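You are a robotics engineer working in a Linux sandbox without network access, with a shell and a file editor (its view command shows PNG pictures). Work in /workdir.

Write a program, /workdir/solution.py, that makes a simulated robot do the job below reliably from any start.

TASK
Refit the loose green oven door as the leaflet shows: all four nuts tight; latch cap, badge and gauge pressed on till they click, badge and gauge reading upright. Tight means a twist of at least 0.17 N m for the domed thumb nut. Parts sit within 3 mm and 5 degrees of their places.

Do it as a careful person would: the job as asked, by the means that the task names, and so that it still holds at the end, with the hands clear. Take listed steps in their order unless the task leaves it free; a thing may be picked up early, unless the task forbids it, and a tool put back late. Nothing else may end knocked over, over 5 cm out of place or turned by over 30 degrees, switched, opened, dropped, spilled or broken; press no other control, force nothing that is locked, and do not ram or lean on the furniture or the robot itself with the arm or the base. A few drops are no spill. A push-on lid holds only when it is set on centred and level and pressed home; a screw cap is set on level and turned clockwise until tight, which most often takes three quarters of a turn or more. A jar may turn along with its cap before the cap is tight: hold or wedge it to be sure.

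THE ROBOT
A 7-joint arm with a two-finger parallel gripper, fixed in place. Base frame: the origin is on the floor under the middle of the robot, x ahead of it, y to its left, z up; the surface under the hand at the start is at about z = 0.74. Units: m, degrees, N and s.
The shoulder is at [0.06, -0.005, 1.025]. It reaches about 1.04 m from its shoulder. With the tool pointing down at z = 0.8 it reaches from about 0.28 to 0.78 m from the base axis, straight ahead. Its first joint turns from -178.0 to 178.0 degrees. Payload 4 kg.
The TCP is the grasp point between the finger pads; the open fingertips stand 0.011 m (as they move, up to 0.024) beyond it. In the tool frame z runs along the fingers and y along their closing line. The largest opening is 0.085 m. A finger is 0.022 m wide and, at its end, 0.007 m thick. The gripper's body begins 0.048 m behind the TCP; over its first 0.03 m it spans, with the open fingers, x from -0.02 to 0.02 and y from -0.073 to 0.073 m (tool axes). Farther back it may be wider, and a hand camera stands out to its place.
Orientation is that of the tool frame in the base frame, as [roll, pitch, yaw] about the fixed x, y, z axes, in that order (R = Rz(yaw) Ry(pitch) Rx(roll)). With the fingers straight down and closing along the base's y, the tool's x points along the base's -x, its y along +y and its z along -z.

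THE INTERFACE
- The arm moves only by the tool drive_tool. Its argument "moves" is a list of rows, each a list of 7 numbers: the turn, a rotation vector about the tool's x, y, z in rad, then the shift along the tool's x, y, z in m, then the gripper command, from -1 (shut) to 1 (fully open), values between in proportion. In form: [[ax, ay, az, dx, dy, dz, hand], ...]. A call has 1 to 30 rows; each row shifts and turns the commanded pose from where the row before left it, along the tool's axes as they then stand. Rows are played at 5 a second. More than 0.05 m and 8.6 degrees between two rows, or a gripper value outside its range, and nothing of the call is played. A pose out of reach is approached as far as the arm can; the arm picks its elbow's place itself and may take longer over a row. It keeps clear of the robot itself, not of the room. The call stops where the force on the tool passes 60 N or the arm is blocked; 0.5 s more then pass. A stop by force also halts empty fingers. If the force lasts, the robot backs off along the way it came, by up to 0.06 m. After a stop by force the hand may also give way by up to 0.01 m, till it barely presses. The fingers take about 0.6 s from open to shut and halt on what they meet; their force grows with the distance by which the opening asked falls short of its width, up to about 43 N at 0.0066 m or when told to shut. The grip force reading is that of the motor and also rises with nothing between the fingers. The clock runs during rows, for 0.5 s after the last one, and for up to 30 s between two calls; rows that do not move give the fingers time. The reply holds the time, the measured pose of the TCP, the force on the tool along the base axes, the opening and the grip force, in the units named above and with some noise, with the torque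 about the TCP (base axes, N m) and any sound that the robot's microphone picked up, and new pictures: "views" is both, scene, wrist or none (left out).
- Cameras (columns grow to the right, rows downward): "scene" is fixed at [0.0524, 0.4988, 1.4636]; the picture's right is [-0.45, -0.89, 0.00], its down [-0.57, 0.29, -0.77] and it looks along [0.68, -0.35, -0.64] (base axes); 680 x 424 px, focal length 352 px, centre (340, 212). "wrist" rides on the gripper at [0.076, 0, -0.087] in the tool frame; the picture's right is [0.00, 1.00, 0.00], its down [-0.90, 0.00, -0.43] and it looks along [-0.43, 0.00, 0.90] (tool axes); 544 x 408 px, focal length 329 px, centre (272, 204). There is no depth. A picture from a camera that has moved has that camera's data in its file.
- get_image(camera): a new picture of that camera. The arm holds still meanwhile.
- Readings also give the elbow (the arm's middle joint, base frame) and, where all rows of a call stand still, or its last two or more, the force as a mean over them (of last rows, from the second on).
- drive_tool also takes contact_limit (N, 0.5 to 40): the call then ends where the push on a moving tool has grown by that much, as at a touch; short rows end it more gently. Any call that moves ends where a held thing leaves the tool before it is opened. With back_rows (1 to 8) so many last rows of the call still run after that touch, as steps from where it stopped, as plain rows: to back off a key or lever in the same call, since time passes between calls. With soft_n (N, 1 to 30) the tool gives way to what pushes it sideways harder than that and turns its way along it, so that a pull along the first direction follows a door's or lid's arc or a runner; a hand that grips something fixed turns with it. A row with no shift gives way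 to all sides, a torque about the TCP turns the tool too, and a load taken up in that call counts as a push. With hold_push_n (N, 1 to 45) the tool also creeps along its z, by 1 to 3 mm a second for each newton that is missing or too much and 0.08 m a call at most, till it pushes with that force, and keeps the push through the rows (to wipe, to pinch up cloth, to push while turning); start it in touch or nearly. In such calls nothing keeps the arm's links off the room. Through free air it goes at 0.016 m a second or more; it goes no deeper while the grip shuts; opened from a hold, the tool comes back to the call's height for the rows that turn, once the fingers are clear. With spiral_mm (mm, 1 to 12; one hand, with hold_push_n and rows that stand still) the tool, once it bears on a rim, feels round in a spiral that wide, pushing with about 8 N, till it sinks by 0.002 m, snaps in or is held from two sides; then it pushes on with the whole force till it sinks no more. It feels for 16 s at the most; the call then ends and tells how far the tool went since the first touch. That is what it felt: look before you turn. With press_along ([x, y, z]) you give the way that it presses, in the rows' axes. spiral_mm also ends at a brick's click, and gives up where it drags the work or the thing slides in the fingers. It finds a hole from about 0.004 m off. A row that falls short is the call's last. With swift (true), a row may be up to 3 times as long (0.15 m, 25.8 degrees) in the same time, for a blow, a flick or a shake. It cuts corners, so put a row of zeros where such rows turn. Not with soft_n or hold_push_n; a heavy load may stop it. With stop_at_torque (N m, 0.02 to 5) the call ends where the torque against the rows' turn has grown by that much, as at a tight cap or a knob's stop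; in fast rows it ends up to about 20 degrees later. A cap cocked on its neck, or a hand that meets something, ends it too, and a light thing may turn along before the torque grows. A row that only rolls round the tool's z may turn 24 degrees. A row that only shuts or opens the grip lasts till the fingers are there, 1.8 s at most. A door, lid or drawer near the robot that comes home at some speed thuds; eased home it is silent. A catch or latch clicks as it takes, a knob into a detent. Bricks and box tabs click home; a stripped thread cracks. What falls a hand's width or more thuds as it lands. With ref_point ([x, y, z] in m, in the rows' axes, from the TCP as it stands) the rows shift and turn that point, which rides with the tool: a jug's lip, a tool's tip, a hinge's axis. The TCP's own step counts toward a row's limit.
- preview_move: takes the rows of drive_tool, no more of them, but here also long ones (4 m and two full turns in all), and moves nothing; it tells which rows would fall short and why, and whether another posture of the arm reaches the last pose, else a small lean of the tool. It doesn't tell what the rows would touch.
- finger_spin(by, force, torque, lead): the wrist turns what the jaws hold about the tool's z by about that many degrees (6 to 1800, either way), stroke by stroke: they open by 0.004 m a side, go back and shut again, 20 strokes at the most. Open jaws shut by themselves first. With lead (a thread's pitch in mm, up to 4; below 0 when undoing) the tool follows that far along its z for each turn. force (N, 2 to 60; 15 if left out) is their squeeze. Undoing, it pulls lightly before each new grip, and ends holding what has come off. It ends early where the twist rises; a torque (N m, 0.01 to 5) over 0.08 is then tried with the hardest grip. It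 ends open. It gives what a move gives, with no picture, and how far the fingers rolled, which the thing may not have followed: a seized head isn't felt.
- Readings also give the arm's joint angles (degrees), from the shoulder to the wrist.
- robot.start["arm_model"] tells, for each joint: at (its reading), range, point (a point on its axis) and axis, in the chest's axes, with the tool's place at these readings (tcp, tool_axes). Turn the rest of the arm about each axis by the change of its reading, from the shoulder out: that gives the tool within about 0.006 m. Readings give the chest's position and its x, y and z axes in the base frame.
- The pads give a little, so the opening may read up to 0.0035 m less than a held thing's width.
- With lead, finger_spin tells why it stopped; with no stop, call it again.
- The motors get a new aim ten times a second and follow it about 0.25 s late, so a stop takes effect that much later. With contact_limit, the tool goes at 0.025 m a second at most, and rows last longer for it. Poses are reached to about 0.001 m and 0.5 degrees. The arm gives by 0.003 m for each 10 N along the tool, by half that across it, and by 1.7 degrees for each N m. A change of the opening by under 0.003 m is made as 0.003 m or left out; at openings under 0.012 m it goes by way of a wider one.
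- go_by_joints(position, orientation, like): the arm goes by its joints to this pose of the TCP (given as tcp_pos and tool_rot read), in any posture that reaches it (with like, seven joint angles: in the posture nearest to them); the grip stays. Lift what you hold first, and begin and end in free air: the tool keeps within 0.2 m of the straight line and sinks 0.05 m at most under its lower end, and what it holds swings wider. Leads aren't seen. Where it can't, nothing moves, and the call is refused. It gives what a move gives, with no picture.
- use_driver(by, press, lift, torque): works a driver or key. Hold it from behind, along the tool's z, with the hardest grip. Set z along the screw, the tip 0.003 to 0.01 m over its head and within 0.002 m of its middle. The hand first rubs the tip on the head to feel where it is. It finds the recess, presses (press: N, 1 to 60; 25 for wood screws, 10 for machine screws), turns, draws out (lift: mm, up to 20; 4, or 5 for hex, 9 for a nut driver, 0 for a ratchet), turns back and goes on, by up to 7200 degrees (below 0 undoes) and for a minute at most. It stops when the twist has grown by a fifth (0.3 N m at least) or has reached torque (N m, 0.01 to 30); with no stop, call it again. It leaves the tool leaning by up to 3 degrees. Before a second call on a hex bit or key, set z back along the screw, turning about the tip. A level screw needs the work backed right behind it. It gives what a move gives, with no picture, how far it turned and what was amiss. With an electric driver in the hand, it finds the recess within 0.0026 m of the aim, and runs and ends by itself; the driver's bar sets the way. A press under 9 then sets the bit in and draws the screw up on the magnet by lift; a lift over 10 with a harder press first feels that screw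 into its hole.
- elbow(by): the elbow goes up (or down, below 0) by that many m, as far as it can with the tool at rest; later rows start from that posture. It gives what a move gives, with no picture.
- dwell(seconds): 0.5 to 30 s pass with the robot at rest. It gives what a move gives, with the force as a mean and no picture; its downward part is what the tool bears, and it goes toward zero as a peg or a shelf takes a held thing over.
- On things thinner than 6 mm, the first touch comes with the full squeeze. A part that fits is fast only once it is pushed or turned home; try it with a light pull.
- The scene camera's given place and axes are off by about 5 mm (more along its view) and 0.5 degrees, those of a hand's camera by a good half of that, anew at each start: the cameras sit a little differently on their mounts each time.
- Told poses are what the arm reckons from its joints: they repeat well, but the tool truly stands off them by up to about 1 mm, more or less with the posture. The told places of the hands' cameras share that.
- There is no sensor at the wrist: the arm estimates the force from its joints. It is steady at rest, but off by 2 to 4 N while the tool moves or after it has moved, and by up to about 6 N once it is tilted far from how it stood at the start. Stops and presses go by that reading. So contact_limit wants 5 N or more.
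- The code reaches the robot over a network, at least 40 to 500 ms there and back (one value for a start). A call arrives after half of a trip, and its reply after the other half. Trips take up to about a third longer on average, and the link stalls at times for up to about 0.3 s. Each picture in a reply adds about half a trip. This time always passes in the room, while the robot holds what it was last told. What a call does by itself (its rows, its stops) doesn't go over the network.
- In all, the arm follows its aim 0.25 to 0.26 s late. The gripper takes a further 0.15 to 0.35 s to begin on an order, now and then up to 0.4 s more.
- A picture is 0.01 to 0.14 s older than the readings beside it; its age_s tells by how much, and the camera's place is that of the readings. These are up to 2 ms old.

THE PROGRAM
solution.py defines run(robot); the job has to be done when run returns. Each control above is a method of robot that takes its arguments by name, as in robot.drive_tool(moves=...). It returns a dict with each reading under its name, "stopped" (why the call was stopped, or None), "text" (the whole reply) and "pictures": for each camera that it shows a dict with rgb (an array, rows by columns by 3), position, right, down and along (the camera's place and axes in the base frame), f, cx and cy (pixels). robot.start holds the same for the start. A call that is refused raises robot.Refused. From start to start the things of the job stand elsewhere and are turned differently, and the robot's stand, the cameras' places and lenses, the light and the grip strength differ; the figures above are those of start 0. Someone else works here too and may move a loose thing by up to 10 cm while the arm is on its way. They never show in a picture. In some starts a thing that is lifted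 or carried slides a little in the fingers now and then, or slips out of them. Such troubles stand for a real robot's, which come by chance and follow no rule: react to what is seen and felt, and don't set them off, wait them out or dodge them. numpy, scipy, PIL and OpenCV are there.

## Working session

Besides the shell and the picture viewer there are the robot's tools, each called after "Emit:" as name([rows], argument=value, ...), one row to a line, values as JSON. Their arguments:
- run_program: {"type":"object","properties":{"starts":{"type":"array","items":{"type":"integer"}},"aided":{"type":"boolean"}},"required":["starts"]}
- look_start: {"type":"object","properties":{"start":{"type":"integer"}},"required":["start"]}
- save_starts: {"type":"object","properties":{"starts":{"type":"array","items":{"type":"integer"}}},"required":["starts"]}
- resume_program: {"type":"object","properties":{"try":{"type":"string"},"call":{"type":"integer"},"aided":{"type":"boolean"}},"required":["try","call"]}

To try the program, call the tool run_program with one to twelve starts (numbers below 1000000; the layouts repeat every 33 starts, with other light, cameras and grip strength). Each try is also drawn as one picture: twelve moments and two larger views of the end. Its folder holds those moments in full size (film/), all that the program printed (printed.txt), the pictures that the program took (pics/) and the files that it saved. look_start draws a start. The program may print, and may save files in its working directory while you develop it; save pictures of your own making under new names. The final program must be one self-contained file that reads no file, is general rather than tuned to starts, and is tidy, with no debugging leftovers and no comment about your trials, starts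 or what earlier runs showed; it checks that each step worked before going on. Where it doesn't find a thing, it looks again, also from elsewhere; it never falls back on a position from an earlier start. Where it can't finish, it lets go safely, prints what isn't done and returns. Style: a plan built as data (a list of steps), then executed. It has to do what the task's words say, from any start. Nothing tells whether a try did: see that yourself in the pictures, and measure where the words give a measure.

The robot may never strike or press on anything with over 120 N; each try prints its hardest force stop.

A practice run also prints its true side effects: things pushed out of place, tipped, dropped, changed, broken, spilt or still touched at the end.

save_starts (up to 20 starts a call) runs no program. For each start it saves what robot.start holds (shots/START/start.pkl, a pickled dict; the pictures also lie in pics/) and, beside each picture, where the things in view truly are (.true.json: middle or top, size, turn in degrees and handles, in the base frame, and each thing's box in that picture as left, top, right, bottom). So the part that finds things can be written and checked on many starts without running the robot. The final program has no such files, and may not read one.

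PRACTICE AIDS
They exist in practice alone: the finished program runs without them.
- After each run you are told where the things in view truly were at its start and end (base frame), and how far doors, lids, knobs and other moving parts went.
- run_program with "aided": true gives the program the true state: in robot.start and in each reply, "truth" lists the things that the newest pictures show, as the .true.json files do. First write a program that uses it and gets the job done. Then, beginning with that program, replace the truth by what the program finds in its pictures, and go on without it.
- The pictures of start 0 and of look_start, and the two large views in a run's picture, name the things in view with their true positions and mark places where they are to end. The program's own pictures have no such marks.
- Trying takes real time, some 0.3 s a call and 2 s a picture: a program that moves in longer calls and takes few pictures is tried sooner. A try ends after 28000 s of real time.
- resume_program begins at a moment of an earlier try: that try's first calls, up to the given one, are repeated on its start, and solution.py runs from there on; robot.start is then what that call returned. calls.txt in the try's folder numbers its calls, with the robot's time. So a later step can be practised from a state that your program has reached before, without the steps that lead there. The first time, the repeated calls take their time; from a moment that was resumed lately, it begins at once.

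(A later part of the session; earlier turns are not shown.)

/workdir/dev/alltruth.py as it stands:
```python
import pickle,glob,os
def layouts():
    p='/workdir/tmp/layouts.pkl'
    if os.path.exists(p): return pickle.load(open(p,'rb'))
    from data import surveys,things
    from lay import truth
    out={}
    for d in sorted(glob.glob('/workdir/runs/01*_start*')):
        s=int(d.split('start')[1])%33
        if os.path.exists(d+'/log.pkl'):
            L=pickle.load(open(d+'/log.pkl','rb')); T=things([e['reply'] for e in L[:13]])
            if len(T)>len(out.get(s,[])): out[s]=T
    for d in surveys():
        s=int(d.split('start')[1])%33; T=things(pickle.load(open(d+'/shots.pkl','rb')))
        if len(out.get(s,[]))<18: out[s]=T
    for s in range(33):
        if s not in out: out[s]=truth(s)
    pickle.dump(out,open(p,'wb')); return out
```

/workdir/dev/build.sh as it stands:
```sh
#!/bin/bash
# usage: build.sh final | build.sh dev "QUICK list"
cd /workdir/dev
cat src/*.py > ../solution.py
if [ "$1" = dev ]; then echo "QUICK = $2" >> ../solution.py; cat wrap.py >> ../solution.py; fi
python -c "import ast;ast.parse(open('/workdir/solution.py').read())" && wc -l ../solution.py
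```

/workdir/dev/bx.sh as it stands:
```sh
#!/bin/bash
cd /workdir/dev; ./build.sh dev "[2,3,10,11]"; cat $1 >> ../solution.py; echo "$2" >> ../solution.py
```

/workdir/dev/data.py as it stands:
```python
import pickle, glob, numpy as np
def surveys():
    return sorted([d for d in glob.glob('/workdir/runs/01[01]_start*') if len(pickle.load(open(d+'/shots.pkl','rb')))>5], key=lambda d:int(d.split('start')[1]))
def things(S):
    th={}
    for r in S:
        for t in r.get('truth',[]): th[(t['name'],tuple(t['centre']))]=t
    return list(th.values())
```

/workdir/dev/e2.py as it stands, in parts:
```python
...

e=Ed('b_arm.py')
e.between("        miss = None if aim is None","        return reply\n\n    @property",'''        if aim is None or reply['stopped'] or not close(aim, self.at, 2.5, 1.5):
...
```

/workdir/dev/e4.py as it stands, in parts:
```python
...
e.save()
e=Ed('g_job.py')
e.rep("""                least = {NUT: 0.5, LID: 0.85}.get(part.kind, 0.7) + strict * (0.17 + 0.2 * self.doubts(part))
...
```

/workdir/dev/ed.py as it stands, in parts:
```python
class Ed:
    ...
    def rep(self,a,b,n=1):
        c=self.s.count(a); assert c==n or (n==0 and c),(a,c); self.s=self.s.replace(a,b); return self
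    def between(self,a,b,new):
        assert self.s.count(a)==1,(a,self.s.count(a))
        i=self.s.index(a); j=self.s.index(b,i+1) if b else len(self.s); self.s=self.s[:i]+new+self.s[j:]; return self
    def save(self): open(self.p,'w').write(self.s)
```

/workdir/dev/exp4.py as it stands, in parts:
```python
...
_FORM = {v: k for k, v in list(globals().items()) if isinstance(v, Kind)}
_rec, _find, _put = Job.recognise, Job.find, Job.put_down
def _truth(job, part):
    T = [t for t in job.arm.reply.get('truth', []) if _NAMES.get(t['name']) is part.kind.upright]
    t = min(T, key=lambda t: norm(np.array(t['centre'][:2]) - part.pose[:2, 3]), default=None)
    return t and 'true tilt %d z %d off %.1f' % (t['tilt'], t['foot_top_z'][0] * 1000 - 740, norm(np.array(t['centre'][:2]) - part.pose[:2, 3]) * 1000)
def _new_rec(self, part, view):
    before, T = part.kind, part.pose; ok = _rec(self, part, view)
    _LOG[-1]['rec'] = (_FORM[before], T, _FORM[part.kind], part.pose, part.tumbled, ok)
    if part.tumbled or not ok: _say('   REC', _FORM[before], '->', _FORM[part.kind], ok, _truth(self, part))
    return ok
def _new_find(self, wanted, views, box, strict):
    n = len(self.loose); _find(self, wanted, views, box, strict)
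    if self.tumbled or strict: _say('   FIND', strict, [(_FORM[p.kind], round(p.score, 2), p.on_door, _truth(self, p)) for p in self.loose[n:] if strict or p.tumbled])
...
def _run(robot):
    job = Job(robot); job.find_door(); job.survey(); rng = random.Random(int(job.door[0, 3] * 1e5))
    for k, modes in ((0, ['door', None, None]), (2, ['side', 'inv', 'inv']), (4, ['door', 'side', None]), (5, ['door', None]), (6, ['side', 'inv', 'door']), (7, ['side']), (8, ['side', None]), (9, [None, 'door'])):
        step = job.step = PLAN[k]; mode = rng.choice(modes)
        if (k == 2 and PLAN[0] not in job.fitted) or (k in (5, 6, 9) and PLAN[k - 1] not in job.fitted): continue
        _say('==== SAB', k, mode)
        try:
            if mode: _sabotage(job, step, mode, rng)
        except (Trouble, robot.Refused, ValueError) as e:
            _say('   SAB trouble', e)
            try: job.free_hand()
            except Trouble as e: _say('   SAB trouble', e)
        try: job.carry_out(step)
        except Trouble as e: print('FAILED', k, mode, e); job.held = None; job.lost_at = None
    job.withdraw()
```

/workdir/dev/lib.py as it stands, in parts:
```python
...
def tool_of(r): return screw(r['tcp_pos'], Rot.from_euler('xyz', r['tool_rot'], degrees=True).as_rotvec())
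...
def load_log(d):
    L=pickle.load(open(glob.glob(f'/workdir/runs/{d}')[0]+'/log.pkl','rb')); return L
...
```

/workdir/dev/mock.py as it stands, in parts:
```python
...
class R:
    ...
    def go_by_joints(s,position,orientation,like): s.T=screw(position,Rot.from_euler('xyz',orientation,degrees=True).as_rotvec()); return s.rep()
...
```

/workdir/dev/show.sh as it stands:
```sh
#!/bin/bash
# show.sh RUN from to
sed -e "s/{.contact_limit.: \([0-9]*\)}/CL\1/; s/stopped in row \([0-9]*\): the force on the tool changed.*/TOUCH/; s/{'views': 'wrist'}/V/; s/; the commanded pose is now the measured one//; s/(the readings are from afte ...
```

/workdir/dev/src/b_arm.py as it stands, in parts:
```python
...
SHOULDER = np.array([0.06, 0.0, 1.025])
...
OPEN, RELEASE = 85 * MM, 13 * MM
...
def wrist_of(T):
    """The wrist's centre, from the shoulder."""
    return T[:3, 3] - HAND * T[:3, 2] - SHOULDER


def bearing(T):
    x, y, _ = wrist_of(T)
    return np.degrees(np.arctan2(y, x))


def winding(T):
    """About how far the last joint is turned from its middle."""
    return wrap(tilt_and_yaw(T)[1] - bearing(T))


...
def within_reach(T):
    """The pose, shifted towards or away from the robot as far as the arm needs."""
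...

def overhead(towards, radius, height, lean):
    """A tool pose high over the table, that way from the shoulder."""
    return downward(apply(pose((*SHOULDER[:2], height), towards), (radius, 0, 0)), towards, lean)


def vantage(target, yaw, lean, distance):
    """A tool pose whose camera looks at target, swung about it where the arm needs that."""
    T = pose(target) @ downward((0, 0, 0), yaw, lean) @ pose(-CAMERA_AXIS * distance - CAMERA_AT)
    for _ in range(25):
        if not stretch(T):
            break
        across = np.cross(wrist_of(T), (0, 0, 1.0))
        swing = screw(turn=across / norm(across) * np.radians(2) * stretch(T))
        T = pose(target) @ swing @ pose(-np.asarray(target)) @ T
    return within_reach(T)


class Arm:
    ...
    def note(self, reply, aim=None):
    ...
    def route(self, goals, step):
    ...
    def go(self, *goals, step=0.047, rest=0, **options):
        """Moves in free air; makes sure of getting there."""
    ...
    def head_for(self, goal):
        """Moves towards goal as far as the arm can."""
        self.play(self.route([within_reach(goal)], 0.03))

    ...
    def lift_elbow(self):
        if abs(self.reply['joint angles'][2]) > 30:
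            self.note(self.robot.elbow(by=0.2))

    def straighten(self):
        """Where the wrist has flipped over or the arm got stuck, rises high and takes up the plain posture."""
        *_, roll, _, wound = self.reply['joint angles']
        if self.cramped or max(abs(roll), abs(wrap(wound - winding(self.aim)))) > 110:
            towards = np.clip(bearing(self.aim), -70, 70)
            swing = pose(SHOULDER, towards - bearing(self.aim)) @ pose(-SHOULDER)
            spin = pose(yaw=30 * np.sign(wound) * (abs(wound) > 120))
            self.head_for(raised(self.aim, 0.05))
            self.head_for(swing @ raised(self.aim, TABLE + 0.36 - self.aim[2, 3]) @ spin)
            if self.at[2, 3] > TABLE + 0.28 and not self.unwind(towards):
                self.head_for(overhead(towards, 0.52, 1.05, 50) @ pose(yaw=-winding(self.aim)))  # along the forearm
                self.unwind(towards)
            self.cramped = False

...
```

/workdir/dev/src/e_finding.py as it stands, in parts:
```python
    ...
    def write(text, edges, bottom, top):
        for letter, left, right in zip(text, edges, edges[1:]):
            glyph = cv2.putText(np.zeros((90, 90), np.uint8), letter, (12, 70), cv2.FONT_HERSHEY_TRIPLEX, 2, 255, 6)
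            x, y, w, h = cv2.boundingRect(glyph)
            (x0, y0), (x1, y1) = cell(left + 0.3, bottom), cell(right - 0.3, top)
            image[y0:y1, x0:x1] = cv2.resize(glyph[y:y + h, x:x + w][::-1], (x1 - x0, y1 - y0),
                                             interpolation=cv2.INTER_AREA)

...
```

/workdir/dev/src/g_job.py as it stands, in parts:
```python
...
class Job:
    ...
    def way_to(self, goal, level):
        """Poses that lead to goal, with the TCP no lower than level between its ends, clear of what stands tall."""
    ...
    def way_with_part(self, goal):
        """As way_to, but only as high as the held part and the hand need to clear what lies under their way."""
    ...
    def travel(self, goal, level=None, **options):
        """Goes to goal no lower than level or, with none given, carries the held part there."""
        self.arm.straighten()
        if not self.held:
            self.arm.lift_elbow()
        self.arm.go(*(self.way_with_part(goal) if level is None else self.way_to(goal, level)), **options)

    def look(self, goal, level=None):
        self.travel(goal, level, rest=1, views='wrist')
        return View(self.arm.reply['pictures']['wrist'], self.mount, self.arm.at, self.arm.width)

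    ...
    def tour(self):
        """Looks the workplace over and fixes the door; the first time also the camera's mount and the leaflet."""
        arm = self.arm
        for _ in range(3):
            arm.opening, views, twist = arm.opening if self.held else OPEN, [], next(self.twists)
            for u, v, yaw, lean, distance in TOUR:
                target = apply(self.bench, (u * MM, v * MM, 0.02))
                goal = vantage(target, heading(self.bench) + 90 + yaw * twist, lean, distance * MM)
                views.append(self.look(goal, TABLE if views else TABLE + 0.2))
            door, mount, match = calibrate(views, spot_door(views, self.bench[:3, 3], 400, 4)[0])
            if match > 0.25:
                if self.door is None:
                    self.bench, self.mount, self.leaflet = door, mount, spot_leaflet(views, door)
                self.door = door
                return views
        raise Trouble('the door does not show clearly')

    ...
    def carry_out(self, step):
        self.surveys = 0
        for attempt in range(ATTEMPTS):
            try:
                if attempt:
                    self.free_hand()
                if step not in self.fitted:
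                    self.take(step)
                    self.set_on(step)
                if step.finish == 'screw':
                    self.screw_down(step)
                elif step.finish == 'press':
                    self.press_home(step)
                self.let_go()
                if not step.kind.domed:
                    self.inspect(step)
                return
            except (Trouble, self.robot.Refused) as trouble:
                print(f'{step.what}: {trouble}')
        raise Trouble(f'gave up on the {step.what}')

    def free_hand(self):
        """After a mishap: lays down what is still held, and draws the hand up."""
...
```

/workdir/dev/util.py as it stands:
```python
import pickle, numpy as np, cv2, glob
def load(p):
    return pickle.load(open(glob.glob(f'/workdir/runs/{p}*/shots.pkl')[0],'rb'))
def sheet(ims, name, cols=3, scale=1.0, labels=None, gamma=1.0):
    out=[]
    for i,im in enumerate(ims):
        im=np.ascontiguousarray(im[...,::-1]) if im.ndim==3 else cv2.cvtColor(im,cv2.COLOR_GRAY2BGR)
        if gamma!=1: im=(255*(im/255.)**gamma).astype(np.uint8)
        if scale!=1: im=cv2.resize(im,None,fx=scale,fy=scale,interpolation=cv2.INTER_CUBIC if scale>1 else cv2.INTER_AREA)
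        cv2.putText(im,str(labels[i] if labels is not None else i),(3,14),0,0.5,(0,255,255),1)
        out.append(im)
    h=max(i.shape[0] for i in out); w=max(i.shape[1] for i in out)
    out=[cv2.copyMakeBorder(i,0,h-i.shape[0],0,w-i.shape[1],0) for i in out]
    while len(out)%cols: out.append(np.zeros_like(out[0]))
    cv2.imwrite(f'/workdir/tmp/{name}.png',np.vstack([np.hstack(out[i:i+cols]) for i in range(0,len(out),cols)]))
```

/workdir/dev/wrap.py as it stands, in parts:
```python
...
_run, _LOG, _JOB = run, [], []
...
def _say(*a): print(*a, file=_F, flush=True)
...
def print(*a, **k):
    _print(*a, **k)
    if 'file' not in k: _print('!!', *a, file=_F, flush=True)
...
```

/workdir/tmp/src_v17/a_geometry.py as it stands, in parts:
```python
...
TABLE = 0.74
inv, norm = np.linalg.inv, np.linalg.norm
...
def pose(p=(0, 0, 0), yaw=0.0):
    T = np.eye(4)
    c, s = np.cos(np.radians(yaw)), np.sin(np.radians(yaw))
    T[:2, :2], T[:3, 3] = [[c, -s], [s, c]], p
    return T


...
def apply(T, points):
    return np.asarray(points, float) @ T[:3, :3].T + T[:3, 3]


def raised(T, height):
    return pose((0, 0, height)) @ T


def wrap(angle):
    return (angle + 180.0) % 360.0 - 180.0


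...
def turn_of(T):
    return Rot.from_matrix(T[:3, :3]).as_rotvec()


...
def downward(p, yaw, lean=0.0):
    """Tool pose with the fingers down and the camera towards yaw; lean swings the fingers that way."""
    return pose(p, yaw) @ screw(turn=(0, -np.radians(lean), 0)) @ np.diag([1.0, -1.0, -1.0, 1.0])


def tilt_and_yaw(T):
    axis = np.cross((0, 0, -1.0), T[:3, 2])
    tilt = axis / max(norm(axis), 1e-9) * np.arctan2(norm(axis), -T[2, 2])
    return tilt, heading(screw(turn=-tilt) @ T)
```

Emit:
resume_program(try="016_start205", call=148, aided=true)

```text
start 205: the program ran to its end; ended at 394 s after 13 calls; force stops 0; side effects: od cap is still touched; picture: runs/019_start205/film.png
truly, at the start (base frame, m): hinge strap middle [0.484, -0.267, 0.751], turned 3.0 degrees; hinge strap middle [0.448, -0.4, 0.751], turned 5.0 degrees; handle pillar middle [0.345, 0.266, 0.753], turned -15.0 degrees; handle pillar middle [0.285, 0.252, 0.753], turned 146.0 degrees; handle bar middle [0.398, 0.311, 0.745], turned -99.0 degrees; latch bush middle [0.276, 0.201, 0.744], turned 100.0 degrees; latch bar middle [0.498, 0.233, 0.757], turned 38.0 degrees; domed thumb nut middle [0.302, -0.272, 0.749], turned -153.0 degrees; domed thumb nut middle [0.343, -0.379, 0.749], turned -70.0 degrees; domed thumb nut middle [0.305, -0.323, 0.749], turned 150.0 degrees; domed thumb nut middle [0.593, -0.382, 0.749], turned 73.0 degrees; latch cap middle [0.254, -0.047, 0.747], turned 161.0 degrees; name badge middle [0.698, 0.305, 0.745], turned -20.0 degrees; heat gauge middle [0.245, 0.114, 0.749], turned -159.0 degrees; leaflet middle [0.685, 0.003, 0.873], turned -91.0 degrees; loose oven door middle [0.425, -0.03, 0.78], turned -90.0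 degrees
truly, at the end (base frame, m): hinge strap middle [0.501, -0.184, 0.785], turned -90.0 degrees; hinge strap middle [0.448, -0.4, 0.751], turned 5.0 degrees; handle pillar middle [0.345, 0.266, 0.753], turned -15.0 degrees; handle pillar middle [0.293, 0.307, 0.753], turned 149.0 degrees; handle bar middle [0.398, 0.311, 0.745], turned -99.0 degrees; latch bar middle [0.365, 0.118, 0.799], turned -90.0 degrees; domed thumb nut middle [0.302, -0.272, 0.749], turned -153.0 degrees; domed thumb nut middle [0.5, -0.165, 0.8], turned 114.0 degrees; domed thumb nut middle [0.305, -0.323, 0.749], turned 150.0 degrees; domed thumb nut middle [0.593, -0.382, 0.749], turned 73.0 degrees; latch cap middle [0.37, -0.436, 1.038], turned -19.0 degrees; name badge middle [0.698, 0.305, 0.745], turned -20.0 degrees; heat gauge middle [0.245, 0.114, 0.749], turned -159.0 degrees; model unit carcass middle [0.362, -0.538, 0.776], turned -87.0 degrees; model hotplate lid middle [0.33, -0.46, 0.746], turned -88.0 degrees; model hotplate lid middle [0.4, -0.46, 0.746], turned -87.0 degrees
REF [ 0.3  -0.34  1.09] it found no way there; nothing moved
REF [ 0.35 -0.41  1.06] it found no way there; nothing moved
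REF [ 0.42 -0.21  1.1 ] it found no way there; nothing moved
REF [ 0.14 -0.41  1.1 ] it found no way there; nothing moved
REF [ 0.35 -0.41  1.06] it found no way there; nothing moved
REF [ 0.3  -0.34  1.09] it found no way there; nothing moved
REF [ 0.35 -0.41  1.06] it found no way there; nothing moved
REF [ 0.42 -0.21  1.1 ] it found no way there; nothing moved
REF [ 0.14 -0.41  1.1 ] it found no way there; nothing moved
REF [ 0.35 -0.41  1.06] it found no way there; nothing moved
[-3, 6, 57, 125, 100, -7, -37] [ 0.36 -0.42  1.05]
```

```bash
cd /workdir/dev; grep -h -B1 "go_by_joints" ../runs/016_start*/log.txt | grep -v "^--" | sed -e 's/uvz.*J \[/J [/' | cut -c1-90 | grep -v find_door | head -24; cat > exp5.py <<'E'

def _run(robot):
    job = Job(robot); arm = job.arm; arm.opening = min(arm.width, OPEN) if arm.width > 0.03 else 0
    def tryit(name, goal, like=None):
        k = dict(position=goal[:3, 3].tolist(), orientation=Rot.from_matrix(goal[:3, :3]).as_euler('xyz', degrees=True).tolist())
        if like is not None: k['like'] = like
        try:
            arm.note(robot.go_by_joints(**k)); print('ok ', name, [round(a) for a in arm.reply['joint angles']]); return True
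        except robot.Refused as e: print('REF', name, str(e)[:100])
    J = arm.reply['joint angles']; b = float(bearing(arm.at)); print([round(a) for a in J], b, winding(arm.at))
    tryit('same pose, same like', arm.at, list(J))
    tryit('same pose, plain', arm.at, [b, 5, 0, 125, 0, 7, J[4] + J[6]])
    tryit('lean 35, own winding', overhead(b, 0.5, 1.06, 35) @ pose(yaw=-winding(arm.at)), [b, 5, 0, 120, 0, 25, float(winding(arm.at))])
    tryit('lean 35', overhead(b, 0.5, 1.06, 35), [b, 5, 0, 120, 0, 25, 0])
    tryit('plain', overhead(b, 0.42, 1.09, 10), [b, 15, 0, 90, 0, 65, 0])
    tryit('plain, no like', overhead(b, 0.42, 1.09, 10))
E
./bx.sh exp5.py ""
```

```text
  #150 411s ['travel'] 2 J [45, 33, -43, 61, -144, -91, 99]  
  #151 421s ['travel'] go_by_joints J [63, 8, -4, 91, 0, 72, 0]  
  #108 312s ['travel'] 5 J [7, 48, -6, 23, 4, 110, 33]  
  #109 316s ['travel'] go_by_joints J [6, 8, -2, 91, 1, 71, -1]  
  #52 146s ['travel'] 7 J [105, 50, -12, 44, -123, -115, 66]  
  #53 157s ['travel'] go_by_joints J [82, 7, -3, 90, 0, 73, 0]  
  #156 402s ['travel'] 4 J [77, 79, 134, 72, 131, -106, -152]  
  #157 416s ['travel'] go_by_joints J [48, 19, -2, 81, 1, 70, 0]  
  #235 590s ['travel'] 8 J [11, 56, -61, 51, -8, 100, 95]  
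  #236 596s ['travel'] go_by_joints J [23, 8, -9, 91, 1, 72, -1]  
  #66 191s ['travel'] 8 J [40, 29, -60, 84, -168, -114, 127]  
  #67 209s ['travel'] go_by_joints J [73, 8, -5, 91, 1, 72, 0]  
  #151 425s ['travel'] 7 J [53, 50, 14, 32, -152, -107, 83]  
  #152 436s ['travel'] go_by_joints J [51, 8, 2, 91, 0, 72, 1]  
  #59 202s ['travel'] 6 J [36, 48, 20, 24, -16, 108, -74]  
  #60 207s ['travel'] go_by_joints J [26, 8, -7, 91, 1, 71, -1]  
  #91 286s ['travel'] 5 J [33, 48, 14, 23, -15, 108, -75]  
  #92 291s ['travel'] go_by_joints J [30, 8, -1, 91, 0, 71, 0]  
  #123 363s ['travel'] 6 J [41, 45, 28, 30, -18, 103, -72]  
  #124 368s ['travel'] go_by_joints J [29, 8, -5, 91, 1, 72, -1]  
  #217 596s ['travel'] 2 J [69, 51, -68, 36, -116, -107, 100]  
  #218 606s ['travel'] go_by_joints J [83, 8, -2, 91, 0, 71, 0]  
1700 ../solution.py
```

Emit:
resume_program(try="018_start205", call=151, aided=true)

```text
start 205: the program ran to its end; ended at 396 s after 6 calls; force stops 0; side effects: od cap is still touched; picture: runs/020_start205/film.png
truly, at the start (base frame, m): hinge strap middle [0.484, -0.267, 0.751], turned 3.0 degrees; hinge strap middle [0.448, -0.4, 0.751], turned 5.0 degrees; handle pillar middle [0.345, 0.266, 0.753], turned -15.0 degrees; handle pillar middle [0.285, 0.252, 0.753], turned 146.0 degrees; handle bar middle [0.398, 0.311, 0.745], turned -99.0 degrees; latch bush middle [0.276, 0.201, 0.744], turned 100.0 degrees; latch bar middle [0.498, 0.233, 0.757], turned 38.0 degrees; domed thumb nut middle [0.302, -0.272, 0.749], turned -153.0 degrees; domed thumb nut middle [0.343, -0.379, 0.749], turned -70.0 degrees; domed thumb nut middle [0.305, -0.323, 0.749], turned 150.0 degrees; domed thumb nut middle [0.593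, -0.382, 0.749], turned 73.0 degrees; latch cap middle [0.254, -0.047, 0.747], turned 161.0 degrees; name badge middle [0.698, 0.305, 0.745], turned -20.0 degrees; heat gauge middle [0.245, 0.114, 0.749], turned -159.0 degrees; leaflet middle [0.685, 0.003, 0.873], turned -91.0 degrees; loose oven door middle [0.425, -0.03, 0.78], turned -90.0 degrees
truly, at the end (base frame, m): hinge strap middle [0.501, -0.184, 0.785], turned -90.0 degrees; hinge strap middle [0.448, -0.4, 0.751], turned 5.0 degrees; handle pillar middle [0.345, 0.266, 0.753], turned -15.0 degrees; handle pillar middle [0.293, 0.307, 0.753], turned 149.0 degrees; handle bar middle [0.398, 0.311, 0.745], turned -99.0 degrees; latch bar middle [0.365, 0.118, 0.799], turned -90.0 degrees; domed thumb nut middle [0.302, -0.272, 0.749], turned -153.0 degrees; domed thumb nut middle [0.5, -0.165, 0.8], turned 114.0 degrees; domed thumb nut middle [0.305, -0.323, 0.749], turned 150.0 degrees; domed thumb nut middle [0.593, -0.382, 0.749], turned 73.0 degrees; latch cap middle [0.369, -0.436, 1.037], turned -19.0 degrees; name badge middle [0.698, 0.305, 0.745], turned -20.0 degrees; heat gauge middle [0.245, 0.114, 0.749], turned -159.0 degrees; model unit carcass middle [0.362, -0.538, 0.776], turned -87.0 degrees; model hotplate lid middle [0.33, -0.46, 0.746], turned -88.0 degrees; model hotplate lid middle [0.4, -0.46, 0.746], turned -87.0 degrees
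[-15, 5, 43, 124, 110, -5, -47] -54.557662259264234 63.563869420212654
ok  same pose, same like [-16, 5, 42, 124, 108, -5, -45]
REF same pose, plain it found no way there; nothing moved
REF lean 35, own winding it found no way there; nothing moved
REF lean 35 it found no way there; nothing moved
REF plain it found no way there; nothing moved
REF plain, no like it found no way there; nothing moved
```

```bash
cd /workdir/dev; python - <<'E'
s=open('exp5.py').read()
s=s[:s.index("    tryit('same pose, same like'")]+'''    print(robot.start.get('pictures', {}).keys())
    tryit('up 1 cm', raised(arm.at, 0.01))
    tryit('lean 40, own winding', overhead(b, 0.5, 1.06, 40) @ pose(yaw=-winding(arm.at)))
    tryit('plain at 0', overhead(0, 0.42, 1.09, 10), [0, 15, 0, 90, 0, 65, 0])
    arm.go(overhead(b, 0.45, 1.06, 30) @ pose(yaw=-winding(arm.at))); print([round(a) for a in arm.reply['joint angles']])
    tryit('plain', overhead(b, 0.42, 1.09, 10), [b, 15, 0, 90, 0, 65, 0])
    arm.go(overhead(b, 0.42, 1.09, 10)); print([round(a) for a in arm.reply['joint angles']])
    tryit('plain', overhead(b, 0.42, 1.09, 10), [b, 15, 0, 90, 0, 65, 0])
    tryit('plain at 0', overhead(0, 0.42, 1.09, 10), [0, 15, 0, 90, 0, 65, 0])
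    tryit('plain', overhead(b, 0.42, 1.09, 10), [b, 15, 0, 90, 0, 65, 0])
'''
open('exp5.py','w').write(s)
E
./bx.sh exp5.py ""; python - <<'E'
from lib import *
print(load_log('016_start205')[0]['reply']['pictures']['scene']['position'])
E
```

```text
1700 ../solution.py
[0.0505 0.4978 1.4632]
```

Emit:
resume_program(try="018_start205", call=151, aided=true)

```text
start 205: the program ran to its end; ended at 401 s after 9 calls; force stops 0; side effects: od cap is still touched; picture: runs/021_start205/film.png
truly, at the start (base frame, m): hinge strap middle [0.484, -0.267, 0.751], turned 3.0 degrees; hinge strap middle [0.448, -0.4, 0.751], turned 5.0 degrees; handle pillar middle [0.345, 0.266, 0.753], turned -15.0 degrees; handle pillar middle [0.285, 0.252, 0.753], turned 146.0 degrees; handle bar middle [0.398, 0.311, 0.745], turned -99.0 degrees; latch bush middle [0.276, 0.201, 0.744], turned 100.0 degrees; latch bar middle [0.498, 0.233, 0.757], turned 38.0 degrees; domed thumb nut middle [0.302, -0.272, 0.749], turned -153.0 degrees; domed thumb nut middle [0.343, -0.379, 0.749], turned -70.0 degrees; domed thumb nut middle [0.305, -0.323, 0.749], turned 150.0 degrees; domed thumb nut middle [0.593, -0.382, 0.749], turned 73.0 degrees; latch cap middle [0.254, -0.047, 0.747], turned 161.0 degrees; name badge middle [0.698, 0.305, 0.745], turned -20.0 degrees; heat gauge middle [0.245, 0.114, 0.749], turned -159.0 degrees; leaflet middle [0.685, 0.003, 0.873], turned -91.0 degrees; loose oven door middle [0.425, -0.03, 0.78], turned -90.0 degrees
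truly, at the end (base frame, m): hinge strap middle [0.501, -0.184, 0.785], turned -90.0 degrees; hinge strap middle [0.448, -0.4, 0.751], turned 5.0 degrees; handle pillar middle [0.345, 0.266, 0.753], turned -15.0 degrees; handle pillar middle [0.293, 0.307, 0.753], turned 149.0 degrees; handle bar middle [0.398, 0.311, 0.745], turned -99.0 degrees; latch bush middle [0.366, 0.065, 0.778], turned 16.0 degrees; latch bar middle [0.365, 0.118, 0.799], turned -90.0 degrees; domed thumb nut middle [0.302, -0.272, 0.749], turned -153.0 degrees; domed thumb nut middle [0.5, -0.165, 0.8], turned 114.0 degrees; domed thumb nut middle [0.305, -0.323, 0.749], turned 150.0 degrees; domed thumb nut middle [0.593, -0.382, 0.749], turned 73.0 degrees; latch cap middle [0.305, -0.345, 1.073], turned -26.0 degrees; name badge middle [0.698, 0.305, 0.745], turned -20.0 degrees; heat gauge middle [0.245, 0.114, 0.749], turned -159.0 degrees; model hotplate lid middle [0.33, -0.46, 0.746], turned -88.0 degrees; model hotplate lid middle [0.4, -0.46, 0.746], turned -87.0 degrees
[-15, 5, 43, 124, 110, -5, -47] -54.557662259264234 63.563869420212654
dict_keys([])
ok  up 1 cm [-6, 4, 52, 124, 123, -6, -60]
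REF lean 40, own winding it found no way there; nothing moved
REF plain at 0 it found no way there; nothing moved
[40, 7, 104, 113, 163, -40, -98]
REF plain it found no way there; nothing moved
[7, 29, 98, 92, 146, -84, -144]
REF plain it found no way there; nothing moved
REF plain at 0 it found no way there; nothing moved
REF plain it found no way there; nothing moved
```

```bash
cd /workdir/dev; cat > e1.py <<'E'
from ed import Ed
e=Ed('b_arm.py')
e.between('''def overhead(towards''','''def vantage(target''','')
e.between('''    def straighten(self):''',None,'''    def flipped(self):
        *_, roll, _, wound = self.reply['joint angles']
        return max(abs(roll), abs(wrap(wound - winding(self.aim)))) > 110

    def straighten(self):
        """Rises high, turning towards the front, and takes up the plain posture."""
        towards, wound = np.clip(bearing(self.aim), -70, 70), self.reply['joint angles'][6]
        swing = pose(SHOULDER, towards - bearing(self.aim)) @ pose(-SHOULDER)
        high = swing @ self.aim @ pose(yaw=30 * np.sign(wound) * (abs(wound) > 120))
        self.head_for(raised(self.aim, 0.05))
        self.head_for(downward((*high[:2, 3], TABLE + 0.36), tilt_and_yaw(high)[1]))
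        if self.at[2, 3] > TABLE + 0.25:
            self.unwind(towards)
        self.cramped = False

    def unwind(self, towards):
        """Takes up the plain elbow-up posture, high over the table and facing that way."""
        for radius, height, aside in ((0.42, 1.09, 0), (0.50, 1.06, 0), (0.42, 1.10, 25), (0.42, 1.10, -25)):
            yaw = float(towards + aside)
            goal = downward(apply(pose((*SHOULDER[:2], height), yaw), (radius, 0, 0)), yaw, 10)
            angles = Rot.from_matrix(goal[:3, :3]).as_euler('xyz', degrees=True)
            try:
                return self.note(self.robot.go_by_joints(position=goal[:3, 3].tolist(), orientation=angles.tolist(),
                                                         like=[yaw, 15, 0, 90, 0, 65, 0]))
            except self.robot.Refused:
                continue


''')
e.save()
e=Ed('g_job.py')
e.between('''        self.arm.straighten()
        if not self.held:
            self.arm.lift_elbow()''','''    def look(self''','''        arm = self.arm
        for _ in range(2):
            if arm.cramped or arm.flipped() and not self.held:
                arm.straighten()
            if not self.held:
                arm.lift_elbow()
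            arm.go(*(self.way_with_part(goal) if level is None else self.way_to(goal, level)), **options)
            if self.held or not arm.flipped():
                return

''')
e.rep('''        self.free_hand()
        self.arm.straighten()
''','''        self.free_hand()
        if self.arm.cramped:
            self.arm.straighten()
''')
e.save()
E
python e1.py; cat > exp5.py <<'E'

def _run(robot):
    job = Job(robot); arm = job.arm; arm.opening = min(arm.width, OPEN) if arm.width > 0.03 else 0
    arm.straighten()
    print([round(a) for a in arm.reply['joint angles']], arm.at[:3, 3].round(2))
E
./bx.sh exp5.py ""
```

```text
1701 ../solution.py
```

Emit:
resume_program(try="016_start209", call=49, aided=true)

```text
start 209: the program ran to its end; ended at 157 s after 2 calls; force stops 0; side effects: none; picture: runs/022_start209/film.png
truly, at the start (base frame, m): hinge strap middle [0.636, 0.295, 0.751], turned 30.0 degrees; hinge strap middle [0.77, 0.271, 0.751], turned -140.0 degrees; handle pillar middle [0.298, 0.707, 0.753], turned -12.0 degrees; handle pillar middle [0.158, 0.543, 0.753], turned -36.0 degrees; handle bar middle [0.273, 0.62, 0.745], turned 44.0 degrees; latch bush middle [0.2, 0.674, 0.744], turned 30.0 degrees; latch bar middle [0.104, 0.611, 0.757], turned 26.0 degrees; domed thumb nut middle [0.25, 0.299, 0.749], turned 149.0 degrees; domed thumb nut middle [0.578, 0.158, 0.749], turned 143.0 degrees; domed thumb nut middle [0.53, 0.176, 0.749], turned -6.0 degrees; domed thumb nut middle [0.463, 0.133, 0.749], turned 21.0 degrees; latch cap middle [0.136, 0.441, 0.747], turned 160.0 degrees; name badge middle [0.259, 0.821, 0.745], turned 68.0 degrees; heat gauge middle [0.008, 0.612, 0.749], turned 38.0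 degrees; loose oven door middle [0.393, 0.421, 0.78], turned -45.0 degrees
truly, at the end (base frame, m): hinge strap middle [0.554, 0.366, 0.785], turned -45.0 degrees; hinge strap middle [0.77, 0.271, 0.751], turned -140.0 degrees; handle pillar middle [0.298, 0.707, 0.753], turned -12.0 degrees; handle pillar middle [0.158, 0.543, 0.753], turned -36.0 degrees; handle bar middle [0.273, 0.62, 0.745], turned 44.0 degrees; latch bush middle [0.2, 0.674, 0.744], turned 30.0 degrees; latch bar middle [0.104, 0.611, 0.757], turned 26.0 degrees; domed thumb nut middle [0.073, 0.521, 0.752], turned 157.0 degrees; domed thumb nut middle [0.578, 0.158, 0.749], turned 143.0 degrees; domed thumb nut middle [0.53, 0.176, 0.749], turned -6.0 degrees; domed thumb nut middle [0.463, 0.133, 0.749], turned 21.0 degrees; latch cap middle [0.136, 0.441, 0.747], turned 160.0 degrees; name badge middle [0.259, 0.821, 0.745], turned 68.0 degrees; heat gauge middle [0.008, 0.612, 0.749], turned 38.0 degrees; loose oven door middle [0.393, 0.421, 0.78], turned -45.0 degrees; leaflet middle [0.573, 0.607, 0.873], turned -43.0 degrees
[83, 12, 10, 133, -56, -4, 29] [0.21 0.43 0.94]
```

```bash
cd /workdir/dev; ./show.sh 022_start209 0 99 260; python - <<'E'
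from lib import *
for r in ('022_start209','017_start209'):
    L=load_log(r); e=L[2]['reply']; T=tool_of(e); print((wrist_of(T)+SHOULDER).round(2),e['elbow'],T[:3,3].round(2),apply(T,(0.095,0,-.1)).round(2))
E
ls ../runs/022_start209/film
```

```text
  #1 154s  2 uvz 62.9 492.2 816.8 F 0 -1 3 w 37.1 J 108 59 -10 139 -47 -83 -8  
  #2 157s  16 uvz 210.2 430.1 935.9 F -1 -1 2 w 37.1 J 83 12 10 133 -56 -4 29  {out of reach approached as far as the arm can: "row 7 (row 7: the arm would meet the robots body; short by 0.01 m and 2.0 degrees)"}
!! 83 12 10 133 -56 -4 29 0.21 0.43 0.94
real 7
[0.13 0.26 1.18] [0.0759, 0.0841, 1.437] [0.21 0.43 0.94] [0.24 0.43 1.07]
[0.05 0.24 1.13] [0.0659, 0.1381, 1.422] [0.25 0.41 0.97] [0.22 0.39 1.1 ]
00_152s.png
01_152s.png
02_152s.png
03_152s.png
04_152s.png
05_152s.png
06_157s.png
07_157s.png
08_157s.png
09_157s.png
10_157s.png
11_157s.png
```

View /workdir/runs/022_start209/film.png

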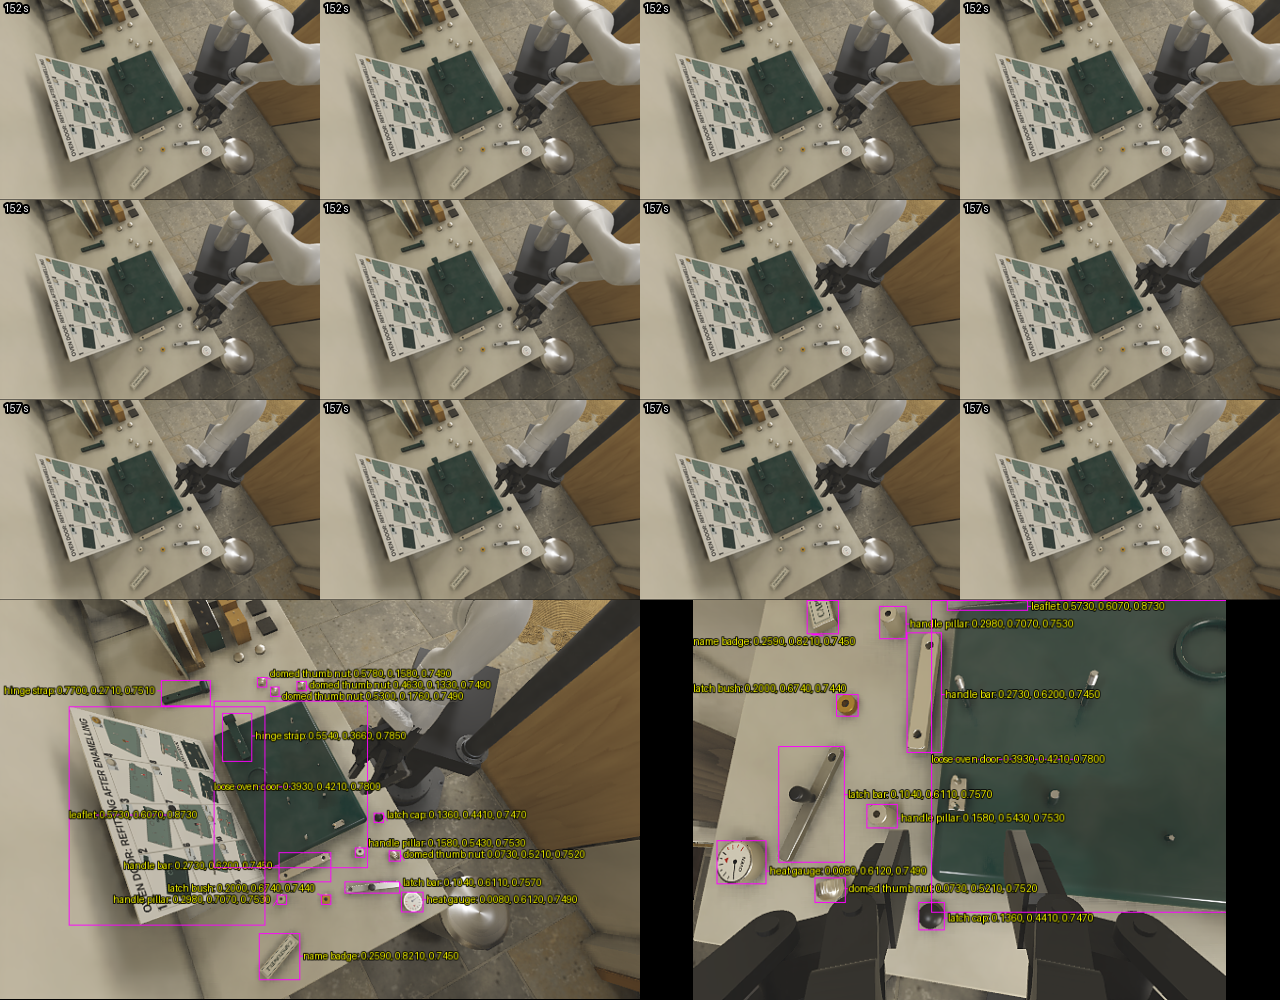

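```bash
cd /workdir/dev; sed -i 's/if self.at\[2, 3\] > TABLE + 0.25:/if self.at[2, 3] > TABLE + 0.16:/' src/b_arm.py; cat >> exp5.py <<'E'
    for b in (70, 80, 90, 100):
        out = []
        for r, z in ((0.3, 0.8), (0.3, 0.95), (0.3, 1.1), (0.45, 0.8), (0.45, 0.95), (0.45, 1.1), (0.6, 0.8), (0.6, 0.95)):
            path = arm.route([within_reach(downward(apply(pose((*SHOULDER[:2], z), b), (r, 0, 0)), b))], 0.047)
            rows = [[*map(float, turn_of(s)), *map(float, s[:3, 3]), 0.0] for s in (inv(p) @ q for p, q in zip([arm.aim] + path, path))]
            t = robot.preview_move(moves=rows[:30])['text']; out.append('X' if 'body' in t else '?' if 'short' in t and 'none' not in t.lower() else '.')
        print(b, ' '.join(out))
    print(t[:200])
E
./bx.sh exp5.py ""
```

```text
1701 ../solution.py
```

Emit:
resume_program(try="016_start209", call=49, aided=true)

```text
start 209: the program ran to its end; ended at 169 s after 35 calls; force stops 0; side effects: none; picture: runs/023_start209/film.png
truly, at the start (base frame, m): hinge strap middle [0.636, 0.295, 0.751], turned 30.0 degrees; hinge strap middle [0.77, 0.271, 0.751], turned -140.0 degrees; handle pillar middle [0.298, 0.707, 0.753], turned -12.0 degrees; handle pillar middle [0.158, 0.543, 0.753], turned -36.0 degrees; handle bar middle [0.273, 0.62, 0.745], turned 44.0 degrees; latch bush middle [0.2, 0.674, 0.744], turned 30.0 degrees; latch bar middle [0.104, 0.611, 0.757], turned 26.0 degrees; domed thumb nut middle [0.25, 0.299, 0.749], turned 149.0 degrees; domed thumb nut middle [0.578, 0.158, 0.749], turned 143.0 degrees; domed thumb nut middle [0.53, 0.176, 0.749], turned -6.0 degrees; domed thumb nut middle [0.463, 0.133, 0.749], turned 21.0 degrees; latch cap middle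 [0.136, 0.441, 0.747], turned 160.0 degrees; name badge middle [0.259, 0.821, 0.745], turned 68.0 degrees; heat gauge middle [0.008, 0.612, 0.749], turned 38.0 degrees; loose oven door middle [0.393, 0.421, 0.78], turned -45.0 degrees
truly, at the end (base frame, m): hinge strap middle [0.554, 0.366, 0.785], turned -45.0 degrees; hinge strap middle [0.77, 0.271, 0.751], turned -140.0 degrees; handle pillar middle [0.298, 0.707, 0.753], turned -12.0 degrees; handle pillar middle [0.158, 0.543, 0.753], turned -36.0 degrees; handle bar middle [0.273, 0.62, 0.745], turned 44.0 degrees; latch bush middle [0.2, 0.674, 0.744], turned 30.0 degrees; latch bar middle [0.104, 0.611, 0.757], turned 26.0 degrees; domed thumb nut middle [0.073, 0.521, 0.752], turned 157.0 degrees; domed thumb nut middle [0.578, 0.158, 0.749], turned 143.0 degrees; domed thumb nut middle [0.53, 0.176, 0.749], turned -6.0 degrees; domed thumb nut middle [0.463, 0.133, 0.749], turned 21.0 degrees; latch cap middle [0.136, 0.441, 0.747], turned 160.0 degrees; name badge middle [0.259, 0.821, 0.745], turned 68.0 degrees; heat gauge middle [0.008, 0.612, 0.749], turned 38.0 degrees; loose oven door middle [0.393, 0.421, 0.78], turned -45.0 degrees
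[68, 8, -2, 91, 0, 71, 0] [0.2  0.39 1.09]
70 . . . . . . . .
80 . . . . . . . .
90 . . . . . . . .
100 . . . . . . . .
every row is in reach
```

```bash
cd /workdir/dev; python - <<'E'
s=open('exp4.py').read()
a=s.index("def _new_rec"); b=s.index("def _new_find")
s=s[:a]+'''def _new_rec(self, part, views, kinds, yaws):
    before, T = part.kind, part.pose; ok = _rec(self, part, views, kinds, yaws)
    _LOG[-1]['rec'] = (_FORM[before], T, _FORM[part.kind], part.pose, len(kinds) > 1 or len(views) > 1, ok, len(views))
    if part.tumbled or ok < 1: _say('   REC', len(views), _FORM[before], '->', _FORM[part.kind], '%.2f' % ok, _truth(self, part))
    return ok
'''+s[b:]
s=s.replace("((0, ['door', None, None]), (2, ['side', 'inv', 'inv']), (4, ['door', 'side', None]), (5, ['door', None]), (6, ['side', 'inv', 'door']), (7, ['side']), (8, ['side', None]), (9, [None, 'door']))",
 "((0, ['door', 'door', None]), (2, ['side', 'inv']), (4, ['side', None]), (5, [None]), (6, ['side', 'side', 'inv', 'inv', 'door']), (7, ['side']))")
open('exp4.py','w').write(s)
E
./bx.sh exp4.py "ATTEMPTS, SURVEYS = 4, 3"; cd ../tmp; python ../dev/mock.py 3 | tail -5
```

```text
1701 ../solution.py
```

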